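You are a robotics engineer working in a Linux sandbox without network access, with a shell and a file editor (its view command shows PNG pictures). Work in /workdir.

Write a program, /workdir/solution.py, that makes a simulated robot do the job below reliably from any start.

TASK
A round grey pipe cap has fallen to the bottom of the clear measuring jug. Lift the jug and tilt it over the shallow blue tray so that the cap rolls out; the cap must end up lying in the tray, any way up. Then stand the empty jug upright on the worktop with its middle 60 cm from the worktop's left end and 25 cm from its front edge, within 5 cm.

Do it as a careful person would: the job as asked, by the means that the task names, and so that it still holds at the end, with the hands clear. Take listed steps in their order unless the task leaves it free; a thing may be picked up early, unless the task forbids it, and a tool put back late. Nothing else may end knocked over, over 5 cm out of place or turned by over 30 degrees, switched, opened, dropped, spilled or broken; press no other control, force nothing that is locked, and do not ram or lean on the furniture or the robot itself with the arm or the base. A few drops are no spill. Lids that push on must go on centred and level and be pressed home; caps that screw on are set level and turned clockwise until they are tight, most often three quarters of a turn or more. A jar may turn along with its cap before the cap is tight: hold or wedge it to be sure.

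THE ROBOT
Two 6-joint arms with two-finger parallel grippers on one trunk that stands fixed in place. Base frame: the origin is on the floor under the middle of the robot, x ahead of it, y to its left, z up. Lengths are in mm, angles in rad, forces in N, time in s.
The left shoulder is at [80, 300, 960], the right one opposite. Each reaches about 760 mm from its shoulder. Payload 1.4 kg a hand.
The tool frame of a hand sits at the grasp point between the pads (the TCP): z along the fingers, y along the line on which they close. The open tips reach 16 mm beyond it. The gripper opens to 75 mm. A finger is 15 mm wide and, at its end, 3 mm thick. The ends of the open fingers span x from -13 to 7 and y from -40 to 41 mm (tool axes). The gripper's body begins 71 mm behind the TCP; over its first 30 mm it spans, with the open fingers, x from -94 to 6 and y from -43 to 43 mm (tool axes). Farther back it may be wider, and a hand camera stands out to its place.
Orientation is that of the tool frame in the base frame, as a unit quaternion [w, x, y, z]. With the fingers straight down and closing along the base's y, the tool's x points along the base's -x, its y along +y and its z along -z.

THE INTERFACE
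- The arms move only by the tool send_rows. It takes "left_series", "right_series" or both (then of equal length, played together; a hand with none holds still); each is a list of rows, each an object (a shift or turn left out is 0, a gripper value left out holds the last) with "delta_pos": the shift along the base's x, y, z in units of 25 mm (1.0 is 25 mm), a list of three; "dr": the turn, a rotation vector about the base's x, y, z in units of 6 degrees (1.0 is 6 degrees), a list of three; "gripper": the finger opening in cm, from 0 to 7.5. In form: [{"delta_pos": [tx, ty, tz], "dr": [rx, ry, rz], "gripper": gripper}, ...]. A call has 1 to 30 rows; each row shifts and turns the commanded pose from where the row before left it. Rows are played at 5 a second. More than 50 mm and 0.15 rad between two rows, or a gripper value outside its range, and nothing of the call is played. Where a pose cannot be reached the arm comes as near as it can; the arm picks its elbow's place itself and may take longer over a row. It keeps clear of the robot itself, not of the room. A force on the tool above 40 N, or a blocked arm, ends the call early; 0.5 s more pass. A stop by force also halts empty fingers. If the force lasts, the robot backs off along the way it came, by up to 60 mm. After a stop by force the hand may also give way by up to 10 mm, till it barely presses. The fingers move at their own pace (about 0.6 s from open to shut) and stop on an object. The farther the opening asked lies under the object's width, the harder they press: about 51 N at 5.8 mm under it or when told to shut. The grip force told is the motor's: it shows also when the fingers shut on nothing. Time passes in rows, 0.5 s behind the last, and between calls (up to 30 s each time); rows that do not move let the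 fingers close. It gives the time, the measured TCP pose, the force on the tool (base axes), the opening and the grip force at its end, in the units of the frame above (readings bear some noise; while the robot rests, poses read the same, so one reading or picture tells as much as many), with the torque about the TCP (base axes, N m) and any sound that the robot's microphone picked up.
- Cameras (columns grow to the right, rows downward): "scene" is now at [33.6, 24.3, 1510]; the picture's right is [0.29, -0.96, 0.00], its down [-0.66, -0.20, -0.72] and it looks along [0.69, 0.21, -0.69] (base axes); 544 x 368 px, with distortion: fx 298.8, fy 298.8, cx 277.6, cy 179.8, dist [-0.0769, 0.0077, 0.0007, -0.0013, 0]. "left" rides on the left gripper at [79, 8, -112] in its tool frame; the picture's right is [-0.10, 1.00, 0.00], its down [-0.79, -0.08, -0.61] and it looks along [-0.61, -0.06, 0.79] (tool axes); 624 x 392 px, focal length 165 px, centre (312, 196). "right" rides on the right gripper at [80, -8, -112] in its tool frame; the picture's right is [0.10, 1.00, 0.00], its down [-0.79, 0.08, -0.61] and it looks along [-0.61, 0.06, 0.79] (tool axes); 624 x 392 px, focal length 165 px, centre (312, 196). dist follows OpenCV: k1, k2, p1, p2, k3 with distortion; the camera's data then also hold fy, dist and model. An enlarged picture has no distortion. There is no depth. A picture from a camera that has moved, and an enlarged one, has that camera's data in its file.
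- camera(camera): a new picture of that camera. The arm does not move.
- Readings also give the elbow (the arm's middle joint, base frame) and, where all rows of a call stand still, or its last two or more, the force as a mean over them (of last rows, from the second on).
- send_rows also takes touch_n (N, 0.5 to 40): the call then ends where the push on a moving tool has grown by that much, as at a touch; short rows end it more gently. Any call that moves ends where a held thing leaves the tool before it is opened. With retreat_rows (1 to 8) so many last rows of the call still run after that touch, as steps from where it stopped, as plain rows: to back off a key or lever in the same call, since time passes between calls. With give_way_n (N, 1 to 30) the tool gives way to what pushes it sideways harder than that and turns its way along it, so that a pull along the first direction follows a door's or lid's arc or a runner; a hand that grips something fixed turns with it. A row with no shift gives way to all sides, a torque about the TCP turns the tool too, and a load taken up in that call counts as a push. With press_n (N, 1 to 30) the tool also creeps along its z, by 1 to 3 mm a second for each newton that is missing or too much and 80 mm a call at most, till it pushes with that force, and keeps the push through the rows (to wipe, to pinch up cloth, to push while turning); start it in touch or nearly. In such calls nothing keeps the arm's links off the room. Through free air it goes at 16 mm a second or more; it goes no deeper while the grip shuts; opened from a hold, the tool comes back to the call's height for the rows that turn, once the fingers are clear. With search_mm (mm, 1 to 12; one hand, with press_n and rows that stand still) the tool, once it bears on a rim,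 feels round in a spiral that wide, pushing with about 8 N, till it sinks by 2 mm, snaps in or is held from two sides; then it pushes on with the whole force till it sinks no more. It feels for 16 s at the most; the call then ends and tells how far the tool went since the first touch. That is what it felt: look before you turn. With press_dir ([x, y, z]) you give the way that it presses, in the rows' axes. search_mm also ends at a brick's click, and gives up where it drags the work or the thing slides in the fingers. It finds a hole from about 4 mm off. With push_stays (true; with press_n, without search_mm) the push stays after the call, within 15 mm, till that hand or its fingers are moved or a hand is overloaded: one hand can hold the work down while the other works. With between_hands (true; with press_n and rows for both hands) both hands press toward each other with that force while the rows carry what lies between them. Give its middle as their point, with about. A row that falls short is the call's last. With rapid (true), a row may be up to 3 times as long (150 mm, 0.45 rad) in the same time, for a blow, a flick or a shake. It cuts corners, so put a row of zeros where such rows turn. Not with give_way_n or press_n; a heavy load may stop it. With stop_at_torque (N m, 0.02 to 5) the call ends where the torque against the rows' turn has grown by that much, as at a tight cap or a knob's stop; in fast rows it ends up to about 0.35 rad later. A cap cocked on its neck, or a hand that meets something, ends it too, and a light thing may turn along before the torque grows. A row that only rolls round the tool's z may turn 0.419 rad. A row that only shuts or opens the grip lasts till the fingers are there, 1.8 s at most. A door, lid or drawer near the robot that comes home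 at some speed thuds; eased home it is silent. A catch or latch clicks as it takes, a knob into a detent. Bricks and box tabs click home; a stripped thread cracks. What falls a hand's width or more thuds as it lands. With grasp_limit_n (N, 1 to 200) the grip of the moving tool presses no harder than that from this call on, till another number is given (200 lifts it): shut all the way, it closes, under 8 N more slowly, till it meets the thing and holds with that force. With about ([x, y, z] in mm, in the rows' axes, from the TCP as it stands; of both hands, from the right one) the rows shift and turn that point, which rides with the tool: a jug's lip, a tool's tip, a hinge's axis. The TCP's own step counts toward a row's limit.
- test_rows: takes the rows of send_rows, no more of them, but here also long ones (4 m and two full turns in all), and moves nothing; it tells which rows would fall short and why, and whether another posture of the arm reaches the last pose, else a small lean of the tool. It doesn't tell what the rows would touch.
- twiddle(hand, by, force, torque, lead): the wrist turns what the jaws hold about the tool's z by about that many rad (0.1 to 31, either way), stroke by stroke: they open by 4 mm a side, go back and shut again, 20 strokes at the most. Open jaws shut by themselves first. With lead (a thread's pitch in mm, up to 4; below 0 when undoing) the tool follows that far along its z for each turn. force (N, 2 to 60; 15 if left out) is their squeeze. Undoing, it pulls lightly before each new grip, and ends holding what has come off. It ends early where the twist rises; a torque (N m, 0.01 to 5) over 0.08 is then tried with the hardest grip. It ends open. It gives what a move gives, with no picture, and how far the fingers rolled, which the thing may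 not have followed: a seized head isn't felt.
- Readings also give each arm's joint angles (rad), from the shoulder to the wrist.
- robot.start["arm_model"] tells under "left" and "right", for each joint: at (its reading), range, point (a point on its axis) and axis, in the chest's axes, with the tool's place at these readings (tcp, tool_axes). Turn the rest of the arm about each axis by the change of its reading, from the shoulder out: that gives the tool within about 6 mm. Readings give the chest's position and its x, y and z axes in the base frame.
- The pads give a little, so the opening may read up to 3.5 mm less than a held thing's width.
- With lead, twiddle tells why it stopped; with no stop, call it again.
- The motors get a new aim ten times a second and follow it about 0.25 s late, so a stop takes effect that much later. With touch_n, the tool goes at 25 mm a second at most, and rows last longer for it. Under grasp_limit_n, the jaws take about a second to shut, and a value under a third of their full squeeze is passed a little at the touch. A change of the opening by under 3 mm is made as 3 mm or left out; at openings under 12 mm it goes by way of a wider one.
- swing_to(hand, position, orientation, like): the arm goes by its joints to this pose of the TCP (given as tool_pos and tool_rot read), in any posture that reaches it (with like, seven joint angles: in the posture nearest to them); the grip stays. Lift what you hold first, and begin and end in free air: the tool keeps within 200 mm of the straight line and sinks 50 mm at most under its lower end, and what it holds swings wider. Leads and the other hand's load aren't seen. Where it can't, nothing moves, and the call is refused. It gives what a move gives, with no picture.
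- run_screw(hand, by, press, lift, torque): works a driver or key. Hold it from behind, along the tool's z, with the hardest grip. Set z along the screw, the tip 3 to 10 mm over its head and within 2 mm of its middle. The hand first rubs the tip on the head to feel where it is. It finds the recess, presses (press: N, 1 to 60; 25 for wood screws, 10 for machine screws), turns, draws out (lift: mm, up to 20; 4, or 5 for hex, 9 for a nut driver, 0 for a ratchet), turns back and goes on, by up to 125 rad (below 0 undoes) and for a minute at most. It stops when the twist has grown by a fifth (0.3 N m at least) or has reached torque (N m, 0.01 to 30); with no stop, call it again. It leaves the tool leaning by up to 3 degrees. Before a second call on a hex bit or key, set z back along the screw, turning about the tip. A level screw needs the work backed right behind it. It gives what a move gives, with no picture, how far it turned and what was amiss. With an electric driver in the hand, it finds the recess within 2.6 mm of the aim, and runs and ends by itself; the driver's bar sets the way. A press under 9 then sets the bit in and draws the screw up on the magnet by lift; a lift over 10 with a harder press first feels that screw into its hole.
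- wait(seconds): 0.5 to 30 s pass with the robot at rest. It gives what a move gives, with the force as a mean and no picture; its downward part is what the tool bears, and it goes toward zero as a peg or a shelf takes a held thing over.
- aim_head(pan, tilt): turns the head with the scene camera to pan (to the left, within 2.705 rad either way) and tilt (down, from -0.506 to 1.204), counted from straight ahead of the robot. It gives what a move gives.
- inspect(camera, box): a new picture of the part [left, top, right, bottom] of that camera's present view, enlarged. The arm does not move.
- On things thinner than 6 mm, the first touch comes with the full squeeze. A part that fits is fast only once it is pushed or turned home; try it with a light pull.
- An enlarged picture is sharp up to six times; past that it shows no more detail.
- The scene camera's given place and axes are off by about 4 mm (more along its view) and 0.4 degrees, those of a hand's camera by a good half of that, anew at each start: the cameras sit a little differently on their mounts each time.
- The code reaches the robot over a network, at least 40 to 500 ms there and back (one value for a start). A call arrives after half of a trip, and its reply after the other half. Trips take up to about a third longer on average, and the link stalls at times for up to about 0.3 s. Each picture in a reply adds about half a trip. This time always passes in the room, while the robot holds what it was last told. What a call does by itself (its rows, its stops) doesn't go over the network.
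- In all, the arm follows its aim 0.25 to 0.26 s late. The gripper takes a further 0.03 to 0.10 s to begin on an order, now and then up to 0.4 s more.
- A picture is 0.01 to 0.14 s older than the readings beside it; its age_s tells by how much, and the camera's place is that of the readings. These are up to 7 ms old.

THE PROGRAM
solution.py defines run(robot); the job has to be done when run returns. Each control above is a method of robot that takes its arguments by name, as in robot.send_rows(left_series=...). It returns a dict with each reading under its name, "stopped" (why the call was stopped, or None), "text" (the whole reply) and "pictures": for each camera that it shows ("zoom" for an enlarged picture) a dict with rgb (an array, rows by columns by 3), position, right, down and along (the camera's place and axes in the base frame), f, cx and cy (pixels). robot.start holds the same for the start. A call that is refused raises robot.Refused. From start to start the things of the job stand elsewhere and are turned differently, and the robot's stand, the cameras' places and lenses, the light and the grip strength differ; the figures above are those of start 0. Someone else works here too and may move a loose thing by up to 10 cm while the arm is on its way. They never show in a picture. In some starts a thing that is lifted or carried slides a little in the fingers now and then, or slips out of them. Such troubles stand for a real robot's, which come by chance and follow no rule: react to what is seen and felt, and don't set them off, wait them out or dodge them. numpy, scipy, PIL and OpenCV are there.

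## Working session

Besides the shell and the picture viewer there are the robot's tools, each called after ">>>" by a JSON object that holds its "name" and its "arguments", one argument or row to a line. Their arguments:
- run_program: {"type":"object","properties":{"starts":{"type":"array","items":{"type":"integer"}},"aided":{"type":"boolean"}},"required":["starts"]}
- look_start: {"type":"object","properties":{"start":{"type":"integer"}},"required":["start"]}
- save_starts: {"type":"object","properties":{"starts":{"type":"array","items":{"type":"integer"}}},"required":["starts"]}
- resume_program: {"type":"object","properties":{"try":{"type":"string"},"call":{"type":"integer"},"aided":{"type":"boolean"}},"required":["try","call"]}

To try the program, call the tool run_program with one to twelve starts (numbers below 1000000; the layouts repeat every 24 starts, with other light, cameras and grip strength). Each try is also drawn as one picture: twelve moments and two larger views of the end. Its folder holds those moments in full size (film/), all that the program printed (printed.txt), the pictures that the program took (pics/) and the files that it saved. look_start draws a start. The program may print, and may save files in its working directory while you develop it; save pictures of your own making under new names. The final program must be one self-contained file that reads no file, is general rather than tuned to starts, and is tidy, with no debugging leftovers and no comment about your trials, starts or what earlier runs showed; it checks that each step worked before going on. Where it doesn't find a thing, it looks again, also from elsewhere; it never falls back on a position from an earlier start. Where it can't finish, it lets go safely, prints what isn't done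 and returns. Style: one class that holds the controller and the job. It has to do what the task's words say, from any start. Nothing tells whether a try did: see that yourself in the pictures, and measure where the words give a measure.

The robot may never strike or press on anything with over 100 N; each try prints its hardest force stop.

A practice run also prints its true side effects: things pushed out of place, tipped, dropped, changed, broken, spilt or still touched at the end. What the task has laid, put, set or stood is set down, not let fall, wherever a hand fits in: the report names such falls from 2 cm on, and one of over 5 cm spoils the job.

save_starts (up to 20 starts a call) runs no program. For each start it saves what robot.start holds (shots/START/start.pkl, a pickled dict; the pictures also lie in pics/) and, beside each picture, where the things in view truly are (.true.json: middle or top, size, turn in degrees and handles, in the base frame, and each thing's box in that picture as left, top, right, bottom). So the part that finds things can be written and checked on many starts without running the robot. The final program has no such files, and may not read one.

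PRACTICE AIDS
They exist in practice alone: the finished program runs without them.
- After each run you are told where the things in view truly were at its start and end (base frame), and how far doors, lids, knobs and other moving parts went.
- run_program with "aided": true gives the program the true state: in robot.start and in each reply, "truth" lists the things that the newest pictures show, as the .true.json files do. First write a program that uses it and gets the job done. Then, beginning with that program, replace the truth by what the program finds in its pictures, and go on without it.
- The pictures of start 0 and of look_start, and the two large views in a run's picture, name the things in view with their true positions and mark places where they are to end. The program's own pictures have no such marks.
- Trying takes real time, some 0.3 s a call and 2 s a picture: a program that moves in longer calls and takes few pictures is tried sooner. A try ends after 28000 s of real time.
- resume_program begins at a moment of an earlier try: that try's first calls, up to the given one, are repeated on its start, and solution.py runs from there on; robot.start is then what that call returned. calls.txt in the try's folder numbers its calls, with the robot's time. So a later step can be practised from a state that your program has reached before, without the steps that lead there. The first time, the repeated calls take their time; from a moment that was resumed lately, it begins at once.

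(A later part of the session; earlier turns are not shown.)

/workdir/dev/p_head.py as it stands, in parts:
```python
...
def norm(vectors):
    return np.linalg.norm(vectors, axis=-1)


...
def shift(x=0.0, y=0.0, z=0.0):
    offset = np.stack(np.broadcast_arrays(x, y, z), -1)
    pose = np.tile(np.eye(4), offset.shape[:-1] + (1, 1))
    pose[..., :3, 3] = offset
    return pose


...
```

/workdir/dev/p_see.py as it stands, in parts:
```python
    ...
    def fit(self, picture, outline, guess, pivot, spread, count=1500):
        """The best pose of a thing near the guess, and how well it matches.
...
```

View /workdir/runs/010_start21/film.png

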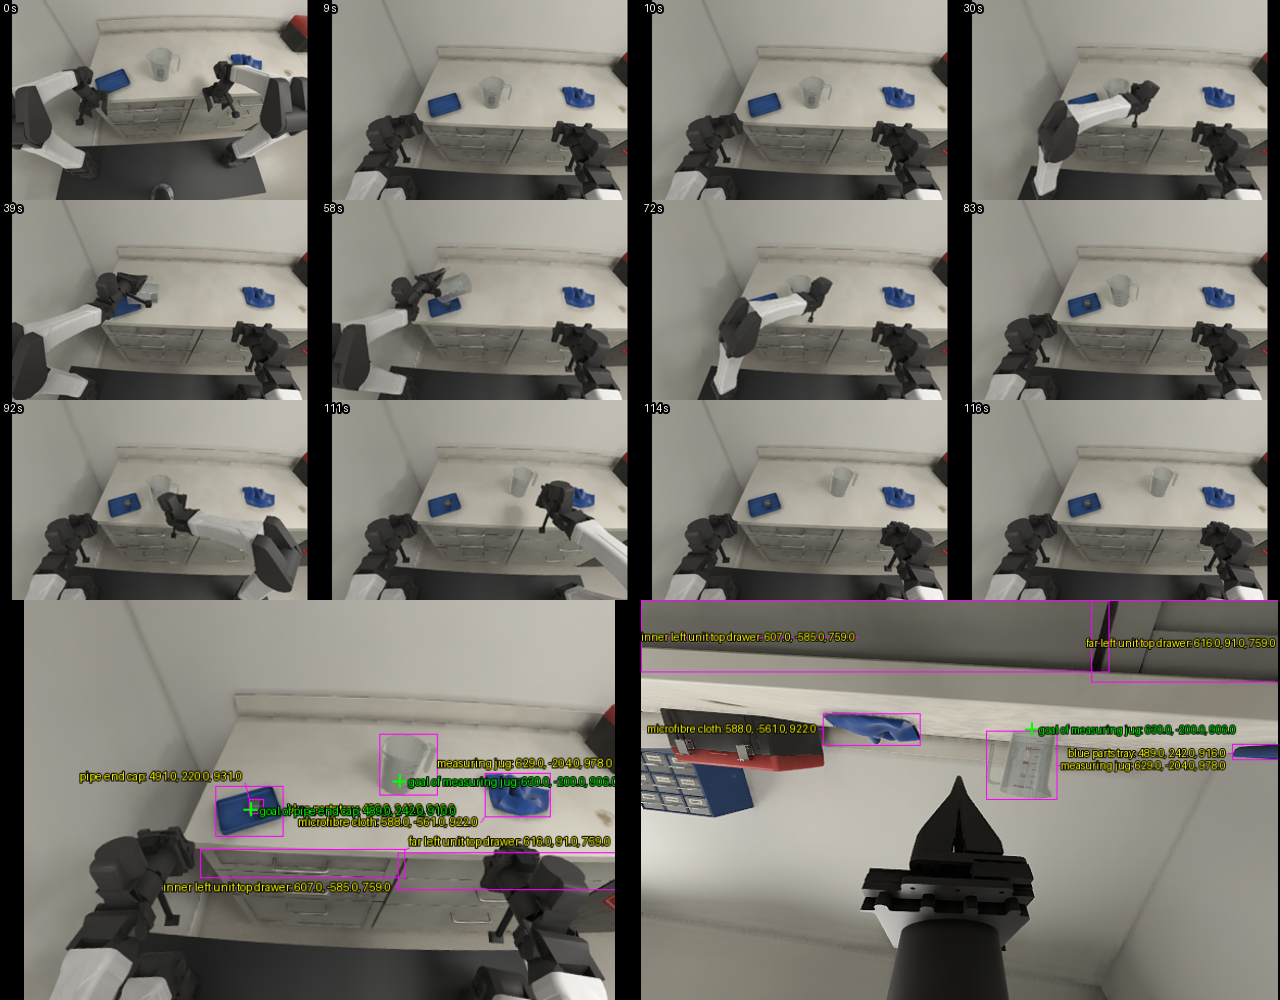

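>>> {"name": "run_program", "arguments": {
  "starts": [24,25,30,31,32,33,34,35,36,37],
  "aided": true
}}

```text
start 24: the program ran to its end; ended at 87 s after 73 calls; force stops 0; side effects: none; picture: runs/011_start24/film.png
truly, at the start (base frame, mm): measuring jug middle [530.0, -35.0, 978.0], turned -90.0 degrees; blue parts tray middle [548.0, 166.0, 916.0], turned 5.0 degrees; long worktop top [640.0, -250.0, 906.0], turned -90.0 degrees; pipe end cap middle [530.0, -20.0, 926.0], turned -90.0 degrees; parts tray top [548.0, 166.0, 910.0], turned 5.0 degrees; microfibre cloth middle [588.0, -461.0, 922.0], its own corners [[632.0, -389.0, 909.0], [670.0, -484.0, 913.0], [606.0, -581.0, 922.0], [578.0, -415.0, 931.0]], 43% lying open; far left unit top drawer middle [616.0, 191.0, 759.0], slid to 0.0 (shut 0.0, open 420.0); inner left unit top drawer middle [607.0, -485.0, 759.0], slid to 0.0 (shut 0.0, open 420.0)
truly, at the end (base frame, mm): measuring jug middle [638.0, -94.0, 978.0], turned -73.0 degrees; blue parts tray middle [546.0, 163.0, 916.0], turned 4.0 degrees; long worktop top [640.0, -250.0, 906.0], turned -90.0 degrees; pipe end cap middle [523.0, 196.0, 926.0], turned 140.0 degrees; parts tray top [546.0, 163.0, 910.0], turned 4.0 degrees; microfibre cloth middle [588.0, -461.0, 922.0], its own corners [[632.0, -389.0, 909.0], [670.0, -484.0, 913.0], [606.0, -581.0, 922.0], [578.0, -415.0, 931.0]], 43% lying open; far left unit top drawer middle [616.0, 191.0, 759.0], slid to 0.0 (shut 0.0, open 420.0); inner left unit top drawer middle [607.0, -485.0, 759.0], slid to 0.0 (shut 0.0, open 420.0)
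truly, parts that move: far left unit top drawer slides from 0 (shut) to 420 (open) mm: 0 at the start, 0 to 0 on the way, 0 at the end; inner left unit top drawer slides from 0 (shut) to 420 (open) mm: 0 at the start, 0 to 0 on the way, 0 at the end
GRIP ('right', 1) | The cap is in the tray and the jug at its place.

start 25: the program ran to its end; ended at 104 s after 71 calls; force stops 0; side effects: none; picture: runs/011_start25/film.png
truly, at the start (base frame, mm): measuring jug middle [530.0, 21.0, 978.0], turned -90.0 degrees; blue parts tray middle [560.0, 232.0, 916.0], turned -157.0 degrees; long worktop top [640.0, -300.0, 906.0], turned -90.0 degrees; pipe end cap middle [530.0, 36.0, 926.0], turned -90.0 degrees; parts tray top [560.0, 232.0, 910.0], turned -157.0 degrees; microfibre cloth middle [588.0, -511.0, 922.0], its own corners [[632.0, -439.0, 909.0], [670.0, -534.0, 913.0], [606.0, -631.0, 922.0], [578.0, -465.0, 931.0]], 43% lying open; far left unit top drawer middle [616.0, 141.0, 759.0], slid to 0.0 (shut 0.0, open 420.0); inner left unit top drawer middle [607.0, -535.0, 759.0], slid to 0.0 (shut 0.0, open 420.0)
truly, at the end (base frame, mm): measuring jug middle [610.0, -140.0, 978.0], turned -156.0 degrees; blue parts tray middle [560.0, 232.0, 916.0], turned -157.0 degrees; long worktop top [640.0, -300.0, 906.0], turned -90.0 degrees; pipe end cap middle [532.0, 234.0, 926.0], turned 160.0 degrees; parts tray top [560.0, 232.0, 910.0], turned -157.0 degrees; microfibre cloth middle [588.0, -511.0, 922.0], its own corners [[632.0, -439.0, 909.0], [670.0, -534.0, 913.0], [606.0, -631.0, 922.0], [578.0, -465.0, 931.0]], 43% lying open; inner left unit top drawer middle [607.0, -535.0, 759.0], slid to 0.0 (shut 0.0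, open 420.0); far left unit top drawer middle [616.0, 141.0, 759.0], slid to 0.0 (shut 0.0, open 420.0)
truly, parts that move: far left unit top drawer slides from 0 (shut) to 420 (open) mm: 0 at the start, 0 to 0 on the way, 0 at the end; inner left unit top drawer slides from 0 (shut) to 420 (open) mm: 0 at the start, 0 to 0 on the way, 0 at the end
GRIP ('left', 1) | The cap is in the tray and the jug at its place.

start 30: the program ran to its end; ended at 95 s after 73 calls; force stops 0; side effects: none; picture: runs/011_start30/film.png
truly, at the start (base frame, mm): measuring jug middle [530.0, 56.0, 978.0], turned -90.0 degrees; blue parts tray middle [585.0, 316.0, 916.0], turned -166.0 degrees; long worktop top [640.0, -250.0, 906.0], turned -90.0 degrees; pipe end cap middle [530.0, 71.0, 926.0], turned -90.0 degrees; parts tray top [585.0, 316.0, 910.0], turned -166.0 degrees; microfibre cloth middle [588.0, -461.0, 922.0], its own corners [[632.0, -389.0, 909.0], [670.0, -484.0, 913.0], [606.0, -581.0, 922.0], [578.0, -415.0, 931.0]], 43% lying open; far left unit top drawer middle [616.0, 191.0, 759.0], slid to 0.0 (shut 0.0, open 420.0); inner left unit top drawer middle [607.0, -485.0, 759.0], slid to 0.0 (shut 0.0, open 420.0)
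truly, at the end (base frame, mm): measuring jug middle [611.0, -93.0, 978.0], turned -128.0 degrees; blue parts tray middle [584.0, 316.0, 916.0], turned -166.0 degrees; long worktop top [640.0, -250.0, 906.0], turned -90.0 degrees; pipe end cap middle [522.0, 331.0, 931.0], turned 51.0 degrees; parts tray top [584.0, 316.0, 910.0], turned -166.0 degrees; microfibre cloth middle [588.0, -461.0, 922.0], its own corners [[632.0, -389.0, 909.0], [670.0, -484.0, 913.0], [606.0, -581.0, 922.0], [578.0, -415.0, 931.0]], 43% lying open; inner left unit top drawer middle [607.0, -485.0, 759.0], slid to 0.0 (shut 0.0, open 420.0); far left unit top drawer middle [616.0, 191.0, 759.0], slid to 0.0 (shut 0.0, open 420.0)
truly, parts that move: far left unit top drawer slides from 0 (shut) to 420 (open) mm: 0 at the start, 0 to 0 on the way, 0 at the end; inner left unit top drawer slides from 0 (shut) to 420 (open) mm: 0 at the start, 0 to 0 on the way, 0 at the end
GRIP ('left', 1) | The cap is in the tray and the jug at its place.

start 31: the program ran to its end; ended at 103 s after 71 calls; force stops 0; side effects: none; picture: runs/011_start31/film.png
truly, at the start (base frame, mm): measuring jug middle [530.0, 87.0, 978.0], turned -90.0 degrees; blue parts tray middle [572.0, 320.0, 916.0], turned 3.0 degrees; long worktop top [640.0, -250.0, 906.0], turned -90.0 degrees; pipe end cap middle [530.0, 102.0, 926.0], turned -90.0 degrees; parts tray top [572.0, 320.0, 910.0], turned 3.0 degrees; microfibre cloth middle [588.0, -461.0, 922.0], its own corners [[632.0, -389.0, 909.0], [670.0, -484.0, 913.0], [606.0, -581.0, 922.0], [578.0, -415.0, 931.0]], 43% lying open; far left unit top drawer middle [616.0, 191.0, 759.0], slid to 0.0 (shut 0.0, open 420.0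); inner left unit top drawer middle [607.0, -485.0, 759.0], slid to 0.0 (shut 0.0, open 420.0)
truly, at the end (base frame, mm): measuring jug middle [619.0, -109.0, 978.0], turned -144.0 degrees; blue parts tray middle [572.0, 321.0, 916.0], turned 3.0 degrees; long worktop top [640.0, -250.0, 906.0], turned -90.0 degrees; pipe end cap middle [588.0, 341.0, 926.0], turned 167.0 degrees; parts tray top [572.0, 321.0, 910.0], turned 3.0 degrees; microfibre cloth middle [588.0, -461.0, 922.0], its own corners [[632.0, -389.0, 909.0], [670.0, -484.0, 913.0], [606.0, -581.0, 922.0], [578.0, -415.0, 931.0]], 43% lying open; inner left unit top drawer middle [607.0, -485.0, 759.0], slid to 0.0 (shut 0.0, open 420.0); far left unit top drawer middle [616.0, 191.0, 759.0], slid to 0.0 (shut 0.0, open 420.0)
truly, parts that move: far left unit top drawer slides from 0 (shut) to 420 (open) mm: 0 at the start, 0 to 0 on the way, 0 at the end; inner left unit top drawer slides from 0 (shut) to 420 (open) mm: 0 at the start, 0 to 0 on the way, 0 at the end
GRIP ('left', 1) | The cap is in the tray and the jug at its place.

start 32: the program ran to its end; ended at 154 s after 107 calls; force stops 0; side effects: none; picture: runs/011_start32/film.png
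truly, at the start (base frame, mm): measuring jug middle [530.0, 56.0, 978.0], turned -90.0 degrees; blue parts tray middle [646.0, 291.0, 916.0], turned -38.0 degrees; long worktop top [640.0, -300.0, 906.0], turned -90.0 degrees; pipe end cap middle [530.0, 71.0, 926.0], turned -90.0 degrees; parts tray top [646.0, 291.0, 910.0], turned -38.0 degrees; microfibre cloth middle [588.0, -511.0, 922.0], its own corners [[632.0, -439.0, 909.0], [670.0, -534.0, 913.0], [606.0, -631.0, 922.0], [578.0, -465.0, 931.0]], 43% lying open; far left unit top drawer middle [616.0, 141.0, 759.0], slid to 0.0 (shut 0.0, open 420.0); inner left unit top drawer middle [607.0, -535.0, 759.0], slid to 0.0 (shut 0.0, open 420.0)
truly, at the end (base frame, mm): measuring jug middle [617.0, -162.0, 978.0], turned -97.0 degrees; blue parts tray middle [646.0, 292.0, 916.0], turned -39.0 degrees; long worktop top [640.0, -300.0, 906.0], turned -90.0 degrees; pipe end cap middle [581.0, 302.0, 931.0], turned 25.0 degrees; parts tray top [646.0, 292.0, 910.0], turned -39.0 degrees; microfibre cloth middle [588.0, -511.0, 922.0], its own corners [[632.0, -439.0, 909.0], [670.0, -534.0, 913.0], [606.0, -631.0, 922.0], [578.0, -465.0, 931.0]], 43% lying open; far left unit top drawer middle [616.0, 141.0, 759.0], slid to 0.0 (shut 0.0, open 420.0); inner left unit top drawer middle [607.0, -535.0, 759.0], slid to 0.0 (shut 0.0, open 420.0)
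truly, parts that move: far left unit top drawer slides from 0 (shut) to 420 (open) mm: 0 at the start, 0 to 0 on the way, 0 at the end; inner left unit top drawer slides from 0 (shut) to 420 (open) mm: 0 at the start, 0 to 0 on the way, 0 at the end; far left unit second drawer slides from 0 (shut) to 420 (open) mm: 0 at the start, 0 to 0 on the way, 0 at the end
GRIP ('left', 1) | GRIP ('right', 1) | The cap is in the tray and the jug at its place.

start 33: the program ran to its end; ended at 91 s after 68 calls; force stops 0; side effects: none; picture: runs/011_start33/film.png
truly, at the start (base frame, mm): measuring jug middle [530.0, -124.0, 978.0], turned -90.0 degrees; blue parts tray middle [563.0, 114.0, 916.0], turned -54.0 degrees; long worktop top [640.0, -250.0, 906.0], turned -90.0 degrees; pipe end cap middle [530.0, -109.0, 926.0], turned -90.0 degrees; parts tray top [563.0, 114.0, 910.0], turned -54.0 degrees; microfibre cloth middle [588.0, -461.0, 922.0], its own corners [[632.0, -389.0, 909.0], [670.0, -484.0, 913.0], [606.0, -581.0, 922.0], [578.0, -415.0, 931.0]], 43% lying open; far left unit top drawer middle [616.0, 191.0, 759.0], slid to 0.0 (shut 0.0, open 420.0); inner left unit top drawer middle [607.0, -485.0, 759.0], slid to 0.0 (shut 0.0, open 420.0)
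truly, at the end (base frame, mm): measuring jug middle [623.0, -110.0, 978.0], turned -89.0 degrees; blue parts tray middle [563.0, 114.0, 916.0], turned -54.0 degrees; long worktop top [640.0, -250.0, 906.0], turned -90.0 degrees; pipe end cap middle [536.0, 121.0, 926.0], turned 17.0 degrees; parts tray top [563.0, 114.0, 910.0], turned -54.0 degrees; microfibre cloth middle [588.0, -461.0, 922.0], its own corners [[632.0, -389.0, 909.0], [670.0, -484.0, 913.0], [606.0, -581.0, 922.0], [578.0, -415.0, 931.0]], 43% lying open; far left unit top drawer middle [616.0, 191.0, 759.0], slid to 0.0 (shut 0.0, open 420.0); inner left unit top drawer middle [607.0, -485.0, 759.0], slid to 0.0 (shut 0.0, open 420.0)
truly, parts that move: far left unit top drawer slides from 0 (shut) to 420 (open) mm: 0 at the start, 0 to 0 on the way, 0 at the end; inner left unit top drawer slides from 0 (shut) to 420 (open) mm: 0 at the start, 0 to 0 on the way, 0 at the end
GRIP ('right', 1) | The cap is in the tray and the jug at its place.

start 34: the program ran to its end; ended at 187 s after 159 calls; force stops 0; side effects: none; picture: runs/011_start34/film.png
truly, at the start (base frame, mm): measuring jug middle [530.0, -181.0, 978.0], turned -90.0 degrees; blue parts tray middle [600.0, 148.0, 916.0], turned 78.0 degrees; long worktop top [640.0, -300.0, 906.0], turned -90.0 degrees; pipe end cap middle [530.0, -166.0, 926.0], turned -90.0 degrees; parts tray top [600.0, 148.0, 910.0], turned 78.0 degrees; microfibre cloth middle [588.0, -511.0, 922.0], its own corners [[632.0, -439.0, 909.0], [670.0, -534.0, 913.0], [606.0, -631.0, 922.0], [578.0, -465.0, 931.0]], 43% lying open; far left unit top drawer middle [616.0, 141.0, 759.0], slid to 0.0 (shut 0.0, open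 420.0); inner left unit top drawer middle [607.0, -535.0, 759.0], slid to 0.0 (shut 0.0, open 420.0)
truly, at the end (base frame, mm): measuring jug middle [634.0, -152.0, 978.0], turned -114.0 degrees; blue parts tray middle [600.0, 148.0, 916.0], turned 78.0 degrees; long worktop top [640.0, -300.0, 906.0], turned -90.0 degrees; pipe end cap middle [584.0, 206.0, 931.0], turned -162.0 degrees; parts tray top [600.0, 148.0, 910.0], turned 78.0 degrees; microfibre cloth middle [588.0, -511.0, 922.0], its own corners [[632.0, -439.0, 909.0], [670.0, -534.0, 913.0], [606.0, -631.0, 922.0], [578.0, -465.0, 931.0]], 43% lying open; inner left unit top drawer middle [607.0, -535.0, 759.0], slid to 0.0 (shut 0.0, open 420.0); far left unit top drawer middle [616.0, 141.0, 759.0], slid to 0.0 (shut 0.0, open 420.0)
truly, parts that move: far left unit top drawer slides from 0 (shut) to 420 (open) mm: 0 at the start, 0 to 0 on the way, 0 at the end; inner left unit top drawer slides from 0 (shut) to 420 (open) mm: 0 at the start, 0 to 0 on the way, 0 at the end
GRIP ('right', 1) | GRIP ('left', 1) | GRIP ('right', 1) | The cap is in the tray and the jug at its place.

start 35: the program ran to its end; ended at 116 s after 83 calls; force stops 0; side effects: none; picture: runs/011_start35/film.png
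truly, at the start (base frame, mm): measuring jug middle [473.0, -15.0, 978.0], turned -90.0 degrees; blue parts tray middle [495.0, 236.0, 916.0], turned -146.0 degrees; long worktop top [640.0, -200.0, 906.0], turned -90.0 degrees; pipe end cap middle [473.0, 0.0, 926.0], turned -90.0 degrees; parts tray top [495.0, 236.0, 910.0], turned -146.0 degrees; microfibre cloth middle [588.0, -411.0, 922.0], its own corners [[632.0, -339.0, 909.0], [670.0, -434.0, 913.0], [606.0, -531.0, 922.0], [578.0, -365.0, 931.0]], 43% lying open; far left unit top drawer middle [616.0, 241.0, 759.0], slid to 0.0 (shut 0.0, open 420.0); inner left unit top drawer middle [607.0, -435.0, 759.0], slid to 0.0 (shut 0.0, open 420.0); far left unit second drawer middle [615.0, 241.0, 565.0], slid to 0.0 (shut 0.0, open 420.0)
truly, at the end (base frame, mm): measuring jug middle [634.0, -49.0, 978.0], turned -132.0 degrees; blue parts tray middle [497.0, 234.0, 916.0], turned -146.0 degrees; long worktop top [640.0, -200.0, 906.0], turned -90.0 degrees; pipe end cap middle [462.0, 252.0, 926.0], turned 122.0 degrees; parts tray top [497.0, 234.0, 910.0], turned -146.0 degrees; microfibre cloth middle [588.0, -411.0, 922.0], its own corners [[632.0, -339.0, 909.0], [670.0, -434.0, 913.0], [606.0, -531.0, 922.0], [578.0, -365.0, 931.0]], 43% lying open; inner left unit top drawer middle [607.0, -435.0, 759.0], slid to 0.0 (shut 0.0, open 420.0); far left unit top drawer middle [616.0, 241.0, 759.0], slid to 0.0 (shut 0.0, open 420.0)
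truly, parts that move: far left unit top drawer slides from 0 (shut) to 420 (open) mm: 0 at the start, 0 to 0 on the way, 0 at the end; inner left unit top drawer slides from 0 (shut) to 420 (open) mm: 0 at the start, 0 to 0 on the way, 0 at the end; far left unit second drawer slides from 0 (shut) to 420 (open) mm: 0 at the start, 0 to 0 on the way, 0 at the end
GRIP ('left', 1) | The cap is in the tray and the jug at its place.

start 36: the program ran to its end; ended at 166 s after 150 calls; force stops 0; side effects: none; picture: runs/011_start36/film.png
truly, at the start (base frame, mm): measuring jug middle [477.0, -115.0, 978.0], turned -90.0 degrees; blue parts tray middle [499.0, 227.0, 916.0], turned -12.0 degrees; long worktop top [690.0, -300.0, 906.0], turned -90.0 degrees; pipe end cap middle [477.0, -100.0, 926.0], turned -90.0 degrees; parts tray top [499.0, 227.0, 910.0], turned -12.0 degrees; microfibre cloth middle [638.0, -511.0, 922.0], its own corners [[682.0, -439.0, 909.0], [720.0, -534.0, 913.0], [656.0, -631.0, 922.0], [628.0, -465.0, 931.0]], 43% lying open; far left unit top drawer middle [666.0, 141.0, 759.0], slid to 0.0 (shut 0.0, open 420.0); inner left unit top drawer middle [657.0, -535.0, 759.0], slid to 0.0 (shut 0.0, open 420.0)
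truly, at the end (base frame, mm): measuring jug middle [687.0, -151.0, 978.0], turned -90.0 degrees; blue parts tray middle [499.0, 227.0, 916.0], turned -12.0 degrees; long worktop top [690.0, -300.0, 906.0], turned -90.0 degrees; pipe end cap middle [473.0, 266.0, 926.0], turned 116.0 degrees; parts tray top [499.0, 227.0, 910.0], turned -12.0 degrees; microfibre cloth middle [638.0, -511.0, 922.0], its own corners [[682.0, -439.0, 909.0], [720.0, -534.0, 913.0], [656.0, -631.0, 922.0], [628.0, -465.0, 931.0]], 43% lying open
truly, parts that move: far left unit top drawer slides from 0 (shut) to 420 (open) mm: 0 at the start, 0 to 0 on the way, 0 at the end; inner left unit top drawer slides from 0 (shut) to 420 (open) mm: 0 at the start, 0 to 0 on the way, 0 at the end
GRIP ('right', 1) | GRIP ('left', 1) | GRIP ('right', 1) | The cap is in the tray and the jug at its place.

start 37: the program ran to its end; ended at 93 s after 72 calls; force stops 0; side effects: none; picture: runs/011_start37/film.png
truly, at the start (base frame, mm): measuring jug middle [455.0, -165.0, 978.0], turned -90.0 degrees; blue parts tray middle [547.0, 120.0, 916.0], turned -49.0 degrees; long worktop top [640.0, -350.0, 906.0], turned -90.0 degrees; pipe end cap middle [455.0, -150.0, 926.0], turned -90.0 degrees; parts tray top [547.0, 120.0, 910.0], turned -49.0 degrees; microfibre cloth middle [588.0, -561.0, 922.0], its own corners [[632.0, -489.0, 909.0], [670.0, -584.0, 913.0], [606.0, -681.0, 922.0], [578.0, -515.0, 931.0]], 43% lying open; far left unit top drawer middle [616.0, 91.0, 759.0], slid to 0.0 (shut 0.0, open 420.0); inner left unit top drawer middle [607.0, -585.0, 759.0], slid to 0.0 (shut 0.0, open 420.0)
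truly, at the end (base frame, mm): measuring jug middle [626.0, -205.0, 978.0], turned -89.0 degrees; blue parts tray middle [547.0, 120.0, 916.0], turned -49.0 degrees; long worktop top [640.0, -350.0, 906.0], turned -90.0 degrees; pipe end cap middle [503.0, 124.0, 931.0], turned 113.0 degrees; parts tray top [547.0, 120.0, 910.0], turned -49.0 degrees; microfibre cloth middle [588.0, -561.0, 922.0], its own corners [[632.0, -489.0, 909.0], [670.0, -584.0, 913.0], [606.0, -681.0, 922.0], [578.0, -515.0, 931.0]], 43% lying open
truly, parts that move: far left unit top drawer slides from 0 (shut) to 420 (open) mm: 0 at the start, 0 to 0 on the way, 0 at the end; inner left unit top drawer slides from 0 (shut) to 420 (open) mm: 0 at the start, 0 to 0 on the way, 0 at the end
GRIP ('right', 1) | The cap is in the tray and the jug at its place.
```

```bash
cd /workdir; cat > dev/events.py <<'EOF'
import sys,glob,re,numpy as np
for d in sorted(sum([glob.glob('runs/'+a) for a in sys.argv[1:]],[])):
    L=open(d+'/log.txt').read().split('\n')
    ev=[]; holds=[]; sight=[]; surv=[]; trays=[]; shades=[]; pours=[]; greys=[]; lips=[]
    prev=None; pj=None; leads=[]
    for l in L:
        m=re.search(r'\| J (\S+) C (\S+) T (\S+)',l)
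        J=np.array([float(x) for x in re.split('[,/]',m.group(1))]) if m else None
        T=np.array([float(x) for x in re.split('[,/]',m.group(3))]) if m and m.group(3)!='-' else None
        w=l.split()
        if len(w)>1 and w[1]=='hold':
            h=np.array([float(x) for x in re.search(r'\[(.*?)\]',l).group(1).split()]); holds.append(float(w[2]))
            if prev is not None and (np.linalg.norm(h[:3]-prev[:3])>5 or np.abs(h[3:]-prev[3:]).max()>4): ev.append('slide@%s%s'%(w[0],np.round(h-prev).astype(int).tolist()))
            prev=h
        if len(w)>1 and w[1] in('sight','survey'):
            prev=None
            if J is not None:
                if pj is not None and np.linalg.norm(J[:2]-pj[:2])>8: ev.append('moved@%s%s'%(w[0],(J-pj)[[0,1,3]].tolist()))
                pj=J
            if w[1]=='sight': sight.append(float(w[2]))
            else:
                s=re.findall(r'\((.*?)\)',l); surv.append(float(s[0])); greys.append(int(re.search(r'grey (\d+)',l).group(1)))
        elif len(w)>1 and w[1]!='withdraw': pj=None
        if len(w)>1 and w[1]=='tray': trays.append(w[2][0]+w[3])
        if w[:1]==['shade']: shades.append(w[1])
        if w[:1]==['pour']: pours.append(w[1])
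        if len(w)>1 and w[1]=='empty_out': lips.append(re.search(r'lip (\S+)',l).group(1))
        if l.startswith(('Setback','Not')): ev.append(l)
    print(d[5:],'h%.2f s%.2f v%.2f'%(min(holds or [0]),min(sight or [0]),min(surv or [0])),' '.join(trays),'sh',' '.join(shades),'p',' '.join(pours),'lip',' '.join(lips[:2]),'g',greys[-1:],' '.join(ev))
EOF
python dev/events.py '009*' '010*' '011*'
```

```text
009_start2 h0.25 s0.34 v0.45 T1.00 T0.81 sh 0.127 -0.019 p 1.9 lip 9 4 g [1836] slide@94[-1, -1, 1, -8, 1, 0]
009_start3 h0.26 s0.35 v0.50 F0.14 F0.30 T0.20 T0.45 sh 0.185 -0.061 p 1.5 2.0 2.0 lip 15 5 g [1800] 
009_start4 h0.27 s0.36 v0.46 T0.99 T0.77 sh 0.171 -0.062 p 1.4 lip 14 6 g [1776] slide@37[0, 1, 6, -3, -1, -1] slide@81[2, 0, 7, 1, 1, 1]
009_start5 h0.27 s0.37 v0.44 T1.00 T0.84 sh 0.170 -0.026 p 2.6 lip 23 -1 g [1780] 
010_start14 h0.25 s0.31 v0.44 T0.46 T0.42 sh 0.227 -0.038 p -0.3 1.5 lip 18 8 g [1796] slide@156[-1, -5, -1, 0, 2, 0]
010_start15 h0.27 s0.35 v0.38 T0.44 T0.50 sh 0.171 -0.034 p 2.1 lip 15 10 g [1744] 
010_start16 h0.24 s0.31 v0.49 T0.94 T0.84 sh 0.098 0.027 p 2.0 lip 23 5 g [1796] 
010_start17 h0.27 s0.33 v0.41 T1.00 T0.87 sh 0.097 -0.020 p 2.1 lip 32 10 g [1568] 
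010_start18 h0.29 s0.35 v0.43 T0.93 T0.78 sh 0.142 0.005 p 1.2 lip 14 10 g [1656] 
010_start19 h0.27 s0.33 v0.45 T0.26 T0.48 sh 0.188 -0.031 p 1.5 lip 16 12 g [1852] slide@67[0, 4, -3, -4, -2, 0]
010_start20 h0.27 s0.33 v0.49 T0.47 T0.45 sh 0.213 0.011 p 0.0 1.2 lip 18 11 g [1380] slide@143[1, -2, 8, 0, -1, 1]
010_start21 h0.27 s0.32 v0.48 T0.45 T0.27 sh 0.192 -0.010 p 0.7 lip 16 13 g [1684] Setback: the jug has left the fingers.
010_start22 h0.29 s0.27 v0.41 T0.50 T0.43 sh 0.223 -0.020 p 1.5 lip 20 5 g [1964] 
010_start23 h0.26 s0.33 v0.45 T0.44 T0.43 sh 0.226 -0.028 p -1.2 1.6 lip 18 7 g [1908] 
011_start24 h0.28 s0.33 v0.47 T1.00 T0.84 sh 0.163 -0.040 p 0.8 lip 14 13 g [1752] 
011_start25 h0.29 s0.34 v0.49 T0.46 T0.41 sh 0.186 -0.053 p 2.0 lip 20 8 g [1848] 
011_start30 h0.22 s0.35 v0.49 T0.34 T0.46 sh 0.178 -0.046 p 2.2 lip 21 8 g [1900] slide@35[0, 0, 2, -5, 2, 0] slide@76[6, -11, 0, -6, 0, -2]
011_start31 h0.21 s0.29 v0.53 T0.32 T0.43 sh 0.175 -0.049 p 2.1 lip 21 7 g [2072] slide@82[-1, 3, -10, -12, 1, 3]
011_start32 h0.26 s0.33 v0.47 T0.36 T0.41 sh 0.171 -0.031 p 2.0 lip 19 15 g [1728] 
011_start33 h0.25 s0.34 v0.48 T0.96 T0.69 sh 0.157 -0.046 p 1.7 lip 14 4 g [1804] 
011_start34 h0.25 s0.31 v0.47 T0.81 T0.43 sh 0.200 -0.030 p 0.1 1.0 lip 23 6 g [1720] 
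011_start35 h0.27 s0.34 v0.44 T0.36 T0.49 sh 0.189 -0.063 p 2.4 lip 17 4 g [1896] slide@93[0, 0, 6, -2, 1, 0]
011_start36 h0.24 s0.33 v0.41 T0.42 T0.39 sh 0.175 -0.015 p 0.3 1.6 lip 17 7 g [1692] 
011_start37 h0.27 s0.35 v0.47 T0.98 T0.77 sh 0.166 0.010 p 1.8 lip 7 7 g [2048] 
```

```bash
cd /workdir; sed -i "s/elif len(w)>1 and w\[1\]!='withdraw': pj=None/elif len(w)>1 and w[1]=='hold': pj=None/" dev/events.py; python dev/events.py '009*' '010*' '011*' | grep moved; cut -c1-190 runs/009_start3/log.txt | head -32
```

```text
8 survey jug [433.2 -50.3] -90 (0.50) tray [492.2 232. ] 65 (0.99) goal [ 628.7 -100.7] grey 0  | J 435,-65,978/-90/0 C 435,-50,926/-90/0 T 492,235,916/-115/0
GRIP ('left', 1)
17 sight 0.47 [  91.5 -156.2   83.9   25.3   -3.5    2.7] drift -13 [3.1 2. ]  | J 435,-65,978/-90/0 C 435,-50,926/-90/0 T 492,235,916/-115/0
19 sight 0.41 [103.1 -85.6  65.5  22.1   1.1  -0.4] drift -15 [2.6 1.7]  | J 435,-65,978/-90/0 C 435,-50,926/-90/0 T 492,235,916/-115/0
22 sight 0.39 [ 95.7 -42.9  67.   22.7   1.2   0.1] drift -16 [2.4 1. ]  | J 435,-65,978/-90/0 C 435,-50,926/-90/0 T 492,235,916/-115/0
25 sight 0.35 [ 97.6 -40.7  71.3  23.6  -0.1   0. ] drift -16 [2.7 1.5]  | J 435,-65,978/-90/0 C 435,-50,926/-90/0 T 492,235,916/-115/0
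28 sight 0.35 [97.   1.1 69.5 22.8  0.3 -0.2] drift -16 [2.3 1.1]  | J 435,-65,978/-89/0 C 435,-50,926/-89/0 T 492,235,916/-115/0
30 hold 0.31 [94.1  3.6 69.5 23.2 -1.4  0.7]  w 9.2 tilt 1 lip 145 err [-10.  -7.   0.] | J 436,-68,979/-89/0 C 436,-53,926/-89/0 T 492,235,916/-115/0
35 hold 0.31 [94.6  4.  69.6 23.2 -2.2  1.3]  w 9.2 tilt 0 lip 164 err [-9. -6.  2.] | J 437,-69,996/-90/1 C 436,-54,944/-90/1 T 492,235,916/-115/0
35 hold 0.31 [94.5  4.6 69.7 23.3 -2.5  1.2]  w 9.2 tilt 0 lip 164 err [-9. -6.  2.] | J 437,-69,996/-90/1 C 436,-54,944/-90/1 T 492,235,916/-115/0
   pour 1.5 280 320
38   carry lead 23  w 9.2 tilt 1 lip 172 err [-8. -5.  1.] | J 490,0,1004/-83/1 C 488,15,952/-83/1 T 492,235,916/-115/0
40   carry lead 15  w 9.2 tilt 1 lip 188 err [-8. -4. -0.] | J 543,67,1023/-77/2 C 539,80,970/-77/2 T 492,235,916/-115/0
41 tray False 0.14 [455.2 195.7]  w 9.2 tilt 0 lip 183 err [-7. -5. -1.] | J 544,68,1017/-77/2 C 539,82,964/-77/2 T 492,235,916/-115/0
41 hold 0.28 [94.3  5.  68.9 22.6 -2.6  1.6]  w 9.2 tilt 1 lip 182 err [-8. -5. -1.] | J 544,68,1017/-77/2 C 539,82,964/-77/2 T 492,235,916/-115/0
   pour 2.0 280 320
44   carry lead 10  w 9.2 tilt 0 lip 168 err [-10.  -8.  -1.] | J 514,37,1003/-77/1 C 510,51,950/-77/1 T 492,235,916/-115/0
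45 tray False 0.30 [490.8 231.8]  w 9.2 tilt 0 lip 168 err [-10.  -7.  -1.] | J 509,35,1003/-77/1 C 505,50,950/-77/1 T 492,235,916/-115/0
45 hold 0.26 [94.   5.2 68.9 22.7 -2.7  1.8]  w 9.2 tilt 0 lip 168 err [-10.  -8.  -1.] | J 509,35,1003/-77/1 C 505,50,950/-77/1 T 492,235,916/-115/0
   pour 2.0 270 330
47   carry lead 20  w 9.2 tilt 2 lip 183 err [-8. -5.  1.] | J 514,68,1013/-87/3 C 511,84,961/-87/3 T 492,235,916/-115/0
49 tray True 0.20 [490.8 231.8]  w 9.2 tilt 0 lip 190 err [-7. -4.  1.] | J 517,69,1022/-87/1 C 515,83,969/-87/1 T 492,235,916/-115/0
49 hold 0.27 [94.3  5.  70.6 23.2 -2.3  1. ]  w 9.2 tilt 1 lip 190 err [-8. -4.  1.] | J 517,69,1022/-87/1 C 515,83,969/-87/1 T 492,235,916/-115/0
52   tilt lead 27  w 9.2 tilt 27 lip 143 err [-5. -3.  1.] | J 524,68,1023/-80/28 C 521,79,957/-82/28 T 492,235,916/-115/0
54   tilt lead 29  w 9.2 tilt 56 lip 85 err [-5. -1.  2.] | J 545,94,1020/-65/57 C 548,74,957/-68/61 T 492,235,916/-115/0
57   tilt lead 30  w 9.2 tilt 84 lip 46 err [-8.  3.  1.] | J 564,152,1029/-16/84 C 588,112,982/5/89 T 492,235,916/-115/0
57 hold 0.28 [94.5  4.4 70.5 23.4 -2.7  1.5]  w 9.2 tilt 84 lip 45 err [-7.  3.  0.] | J 564,152,1029/-16/84 C 588,113,982/4/89 T 492,235,916/-115/0
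   shade 0.185
57 tray True 0.45 [490.8 231.8]  w 9.2 tilt 84 lip 45 err [-7.  3.  0.] | J 564,152,1029/-16/84 C 588,113,982/4/89 T 492,235,916/-115/0
62   empty_out lead 18  w 9.2 tilt 97 lip 15 err [-9.  3. -1.] | J 559,172,1016/93/96 C 594,130,980/117/101 T 492,235,916/-115/0
75   empty_out lead 13  w 9.2 tilt 115 lip 5 err [-12.   1.  -4.] | J 549,207,1024/139/114 C 470,268,926/111/180 T 494,234,916/-115/0
77 hold 0.29 [94.3  3.1 69.4 22.9 -1.6  2. ]  w 9.2 tilt 115 lip 5 err [-13.   1.  -4.] | J 549,206,1024/138/114 C 470,268,926/111/180 T 494,234,916/-115/0
```

```bash
cd /workdir; cat dev/lib.py; cat dev/show.py; cat dev/mont.py; grep -l . runs/008*/printed.txt | head -20; grep -i -h "moved" runs/00[3-8]*/printed.txt | head
```

```text
import sys,pickle,json,time,types,glob,os
sys.path.insert(0,'/workdir/dev')
from mont import mont
src=''.join(open(f'/workdir/dev/p_{n}.py').read() for n in ('head','kin','move','see','find','job') if os.path.exists(f'/workdir/dev/p_{n}.py'))
exec(src)
np.set_printoptions(precision=1,suppress=True,linewidth=170)
J=JugJob.__new__(JugJob)
def TT(d,n): return {t['name']:t for t in d['truth']}.get(n)
def truejug(d):
    j=TT(d,'measuring jug'); return j and J.standing(*j['centre'][:2],rad(j['yaw']))@shift(-15)
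def draw(p,outline,pose,s=1,img=None,col=(255,255,0)):
    if img is None:
        a=cv2.resize(p['rgb'],None,fx=s,fy=s,interpolation=cv2.INTER_CUBIC).astype(float); v=a[a.mean(2)>70]; lo,hi=np.percentile(v,[1,99.5]); img=np.clip((a-lo*0.7)/(hi-lo*0.7)*255,0,255).astype(np.uint8)
    for u,v in (J.drawn(p,outline,pose)[0]+0.5)*s-0.5:
        if abs(u)<5000 and abs(v)<5000: cv2.circle(img,(int(u*16),int(v*16)),20,col,-1,cv2.LINE_AA,4)
    return img
def rel(H):
    "tool in jug frame -> r, depth(+deeper), h, pitch, yaw, roll"
    side=np.sign(H[1,2]); z=H[:3,2]; y=H[:3,1]
    return np.array([H[0,3],H[1,3]*side,H[2,3],np.degrees(-np.arcsin(z[2])),np.degrees(np.arcsin(z[0])),np.degrees(np.arcsin(y[2]))])
def setup(d,start):
    J.state=dict(start); J.arms={h:J.arm_geometry(h) for h in J.HANDS}; J.reading=lambda h:d['tools'][h]
    for h in J.HANDS:
        arm=J.arms[h]; a,_,end=J.arm_angles(arm,d['tools'][h]); J.state[h+'_elbow']=arm['base']+ring(arm['offset']+arm['links'][0]*np.cos(a[1]),arm['links'][0]*np.sin(a[1]),a[0])
    d['pic']['camera']=d['cam']
import sys,pickle; sys.path.insert(0,'/workdir/dev')
from mont import mont
D=pickle.load(open(sys.argv[1]+'/data.pkl','rb'))
tags=sys.argv[2].split(',')
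ims=[(f"{i} {d['tag']} {d['cam']} t={d['time']:.0f}",d['pic']['rgb']) for i,d in enumerate(D) if d['tag'] in tags or str(i) in tags]
mont(ims[:12],'/tmp/m.png',3,(480,310))
import sys,pickle
from PIL import Image,ImageDraw
def mont(ims,out,cols=3,size=(520,340)):
    W=Image.new('RGB',(size[0]*cols,size[1]*((len(ims)+cols-1)//cols)))
    for i,(t,a) in enumerate(ims):
        im=Image.fromarray(a).resize(size,Image.LANCZOS); ImageDraw.Draw(im).text((4,4),t,fill='yellow'); W.paste(im,((i%cols)*size[0],(i//cols)*size[1]))
    W.save(out)
if __name__=='__main__':
    log=pickle.load(open(sys.argv[1]+'/log.pkl','rb')); ims=[]
    for i,(n,tag,r) in enumerate(log):
        if n in('camera','inspect'):
            if n=='camera' and i+1<len(log) and log[i+1][0]=='inspect' and log[i+1][1]==tag and 'scene' in r['pictures']: continue
            for c,p in r['pictures'].items(): ims.append((f'{i} {tag} {c}',p['rgb']))
    a,b=(int(sys.argv[2]),int(sys.argv[3])) if len(sys.argv)>2 else (0,99)
    print(len(ims)); mont(ims[a:b],'/tmp/m.png')
runs/008_start2/printed.txt
runs/008_start6/printed.txt
runs/008_start7/printed.txt
```

```bash
cd /workdir; for s in 2 6 7; do echo $s; cut -c1-250 runs/008_start$s/printed.txt | head -5; done; python - <<'EOF'
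import pickle,glob,numpy as np
# where did things move in the early runs?
for d in sorted(glob.glob('runs/00[3-8]*')):
    import os
    print(d,os.listdir(d))
EOF
python dev/show.py runs/009_start3 tray_stayed
```

```text
2
solution.py:388: RuntimeWarning: invalid value encountered in arccos
  e='pred-true %s tilt %.0f'%((m-j['centre']).round(0),np.degrees(np.arccos(J[2,2])))
6
solution.py:388: RuntimeWarning: invalid value encountered in arccos
  e='pred-true %s tilt %.0f'%((m-j['centre']).round(0),np.degrees(np.arccos(J[2,2])))
7
solution.py:388: RuntimeWarning: invalid value encountered in arccos
  e='pred-true %s tilt %.0f'%((m-j['centre']).round(0),np.degrees(np.arccos(J[2,2])))
runs/003_start0 ['film', 'calls.txt', 'solution.py', 'printed.txt', 'pics', 'film.png']
runs/004_start0 ['film', 'calls.txt', 'solution.py', 'printed.txt', 'pics', 'log.pkl', 'film.png']
runs/005_start0 ['film', 'calls.txt', 'solution.py', 'data.pkl', 'printed.txt', 'pics', 'film.png']
runs/005_start8 ['film', 'calls.txt', 'solution.py', 'data.pkl', 'printed.txt', 'pics', 'film.png']
runs/006_start0 ['film', 'calls.txt', 'solution.py', 'printed.txt', 'pics', 'film.png']
runs/007_start0 ['film', 'calls.txt', 'solution.py', 'data.pkl', 'printed.txt', 'pics', 'film.png']
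runs/007_start8 ['film', 'calls.txt', 'solution.py', 'data.pkl', 'printed.txt', 'pics', 'film.png']
runs/008_start1 ['log.txt', 'film', 'calls.txt', 'solution.py', 'data.pkl', 'printed.txt', 'pics', 'film.png']
runs/008_start10 ['log.txt', 'film', 'calls.txt', 'solution.py', 'data.pkl', 'printed.txt', 'pics', 'film.png']
runs/008_start11 ['log.txt', 'film', 'calls.txt', 'solution.py', 'data.pkl', 'printed.txt', 'pics', 'film.png']
runs/008_start12 ['log.txt', 'film', 'calls.txt', 'solution.py', 'data.pkl', 'printed.txt', 'pics', 'film.png']
runs/008_start13 ['log.txt', 'film', 'calls.txt', 'solution.py', 'data.pkl', 'printed.txt', 'pics', 'film.png']
runs/008_start2 ['log.txt', 'film', 'calls.txt', 'solution.py', 'data.pkl', 'printed.txt', 'pics', 'film.png']
runs/008_start3 ['log.txt', 'film', 'calls.txt', 'solution.py', 'data.pkl', 'printed.txt', 'pics', 'film.png']
runs/008_start4 ['log.txt', 'film', 'calls.txt', 'solution.py', 'data.pkl', 'printed.txt', 'pics', 'film.png']
runs/008_start5 ['log.txt', 'film', 'calls.txt', 'solution.py', 'data.pkl', 'printed.txt', 'pics', 'film.png']
runs/008_start6 ['log.txt', 'film', 'calls.txt', 'solution.py', 'data.pkl', 'printed.txt', 'pics', 'film.png']
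runs/008_start7 ['log.txt', 'film', 'calls.txt', 'solution.py', 'data.pkl', 'printed.txt', 'pics', 'film.png']
runs/008_start9 ['log.txt', 'film', 'calls.txt', 'solution.py', 'data.pkl', 'printed.txt', 'pics', 'film.png']
```

View /tmp/m.png

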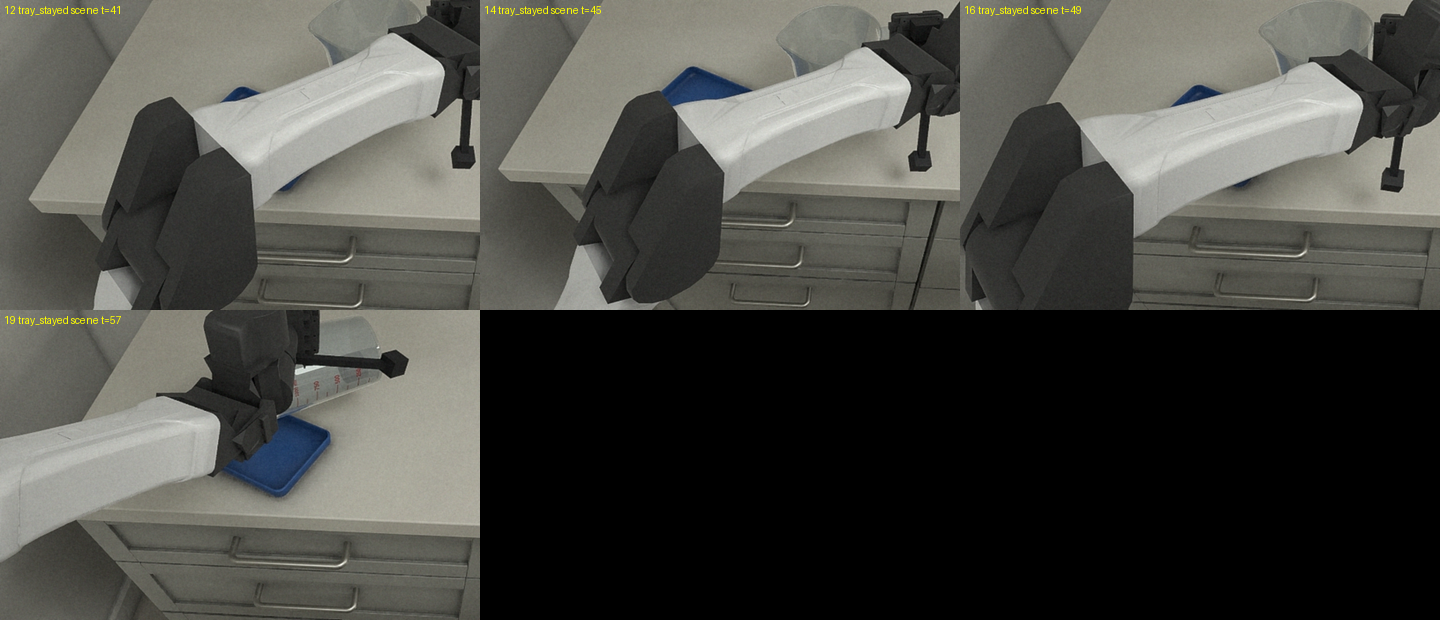

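```bash
cd /workdir; python - <<'EOF'
import pickle,glob,numpy as np,os
for d in sorted(glob.glob('runs/0*')):
    if not os.path.exists(d+'/data.pkl'): continue
    D=pickle.load(open(d+'/data.pkl','rb'))
    pj=None;pt=None
    for e in D:
        if not isinstance(e,dict) or not e.get('truth'): continue
        T={t['name']:t for t in e['truth']}
        j=T.get('measuring jug'); t=T.get('blue parts tray')
        if j:
            c=np.array(j['centre'])
            if pj is not None and e.get('hold') is None and abs(c[2]-978)<1.5 and np.linalg.norm(c-pj)>20: print(d,e.get('tag'),e.get('time'),'jug',pj,c)
            pj=c if e.get('hold') is None and abs(c[2]-978)<1.5 else None
        if t:
            c=np.array(t['centre'])
            if pt is not None and np.linalg.norm(c-pt)>12: print(d,e.get('tag'),e.get('time'),'tray',pt,c)
            pt=c
EOF
```

```text
runs/008_start2 staging 93.8 jug [ 648. -104.  978.] [ 612. -160.  978.]
```

```bash
cd /workdir; cat > /tmp/false.py <<'EOF'
exec(open('/workdir/dev/lib.py').read())
rng=np.random.default_rng(0); out=[]
for run in sorted(glob.glob('/workdir/runs/01[01]*'))[::2]:
    D=pickle.load(open(run+'/data.pkl','rb'))
    S=[d for d in D if d['tag']=='sight_jug' and 'fit' in d][:4]
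    for k,d in enumerate(S):
        lee=[20,12,8,8][k]
        for _ in range(3):
            r=rng.uniform(20,100); a=rng.uniform(0,6.28); g=shift(r*np.cos(a),r*np.sin(a))@d['fit']
            j,s=J.fit(d['pic'],J.jug_outline,g,d['tools'][d['cam']][:3,3],np.array([lee]*3+[.06]*3))
            e=norm(j[:3,3]-d['fit'][:3,3]); out.append((k,r,e,s,d['score']))
out=np.array(out)
for k in range(4):
    o=out[out[:,0]==k]; bad=o[o[:,2]>8]; good=o[o[:,2]<=8]
    print(k,'found',len(good),'max r',good[:,1].max(initial=0).round(),'false',np.sort(bad[:,3])[::-1][:8].round(2).tolist(),'err',bad[np.argsort(-bad[:,3])[:8],2].round().tolist(),'true min',o[:,4].min().round(2))
EOF
time python /tmp/false.py
```

```text
0 found 13 max r 60.0 false [0.22, 0.18, 0.18, 0.17, 0.16, 0.16, 0.15, 0.14] err [85.0, 88.0, 117.0, 100.0, 104.0, 60.0, 62.0, 59.0] true min 0.36
1 found 8 max r 47.0 false [0.19, 0.19, 0.17, 0.17, 0.17, 0.17, 0.17, 0.16] err [12.0, 45.0, 64.0, 126.0, 89.0, 81.0, 68.0, 36.0] true min 0.27
2 found 3 max r 29.0 false [0.21, 0.19, 0.17, 0.17, 0.14, 0.14, 0.14, 0.13] err [15.0, 109.0, 99.0, 90.0, 76.0, 81.0, 90.0, 90.0] true min 0.3
3 found 6 max r 38.0 false [0.19, 0.18, 0.16, 0.15, 0.15, 0.14, 0.14, 0.14] err [14.0, 9.0, 46.0, 59.0, 14.0, 93.0, 46.0, 39.0] true min 0.29
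real	0m21.356s
user	0m20.905s
sys	0m0.580s
```

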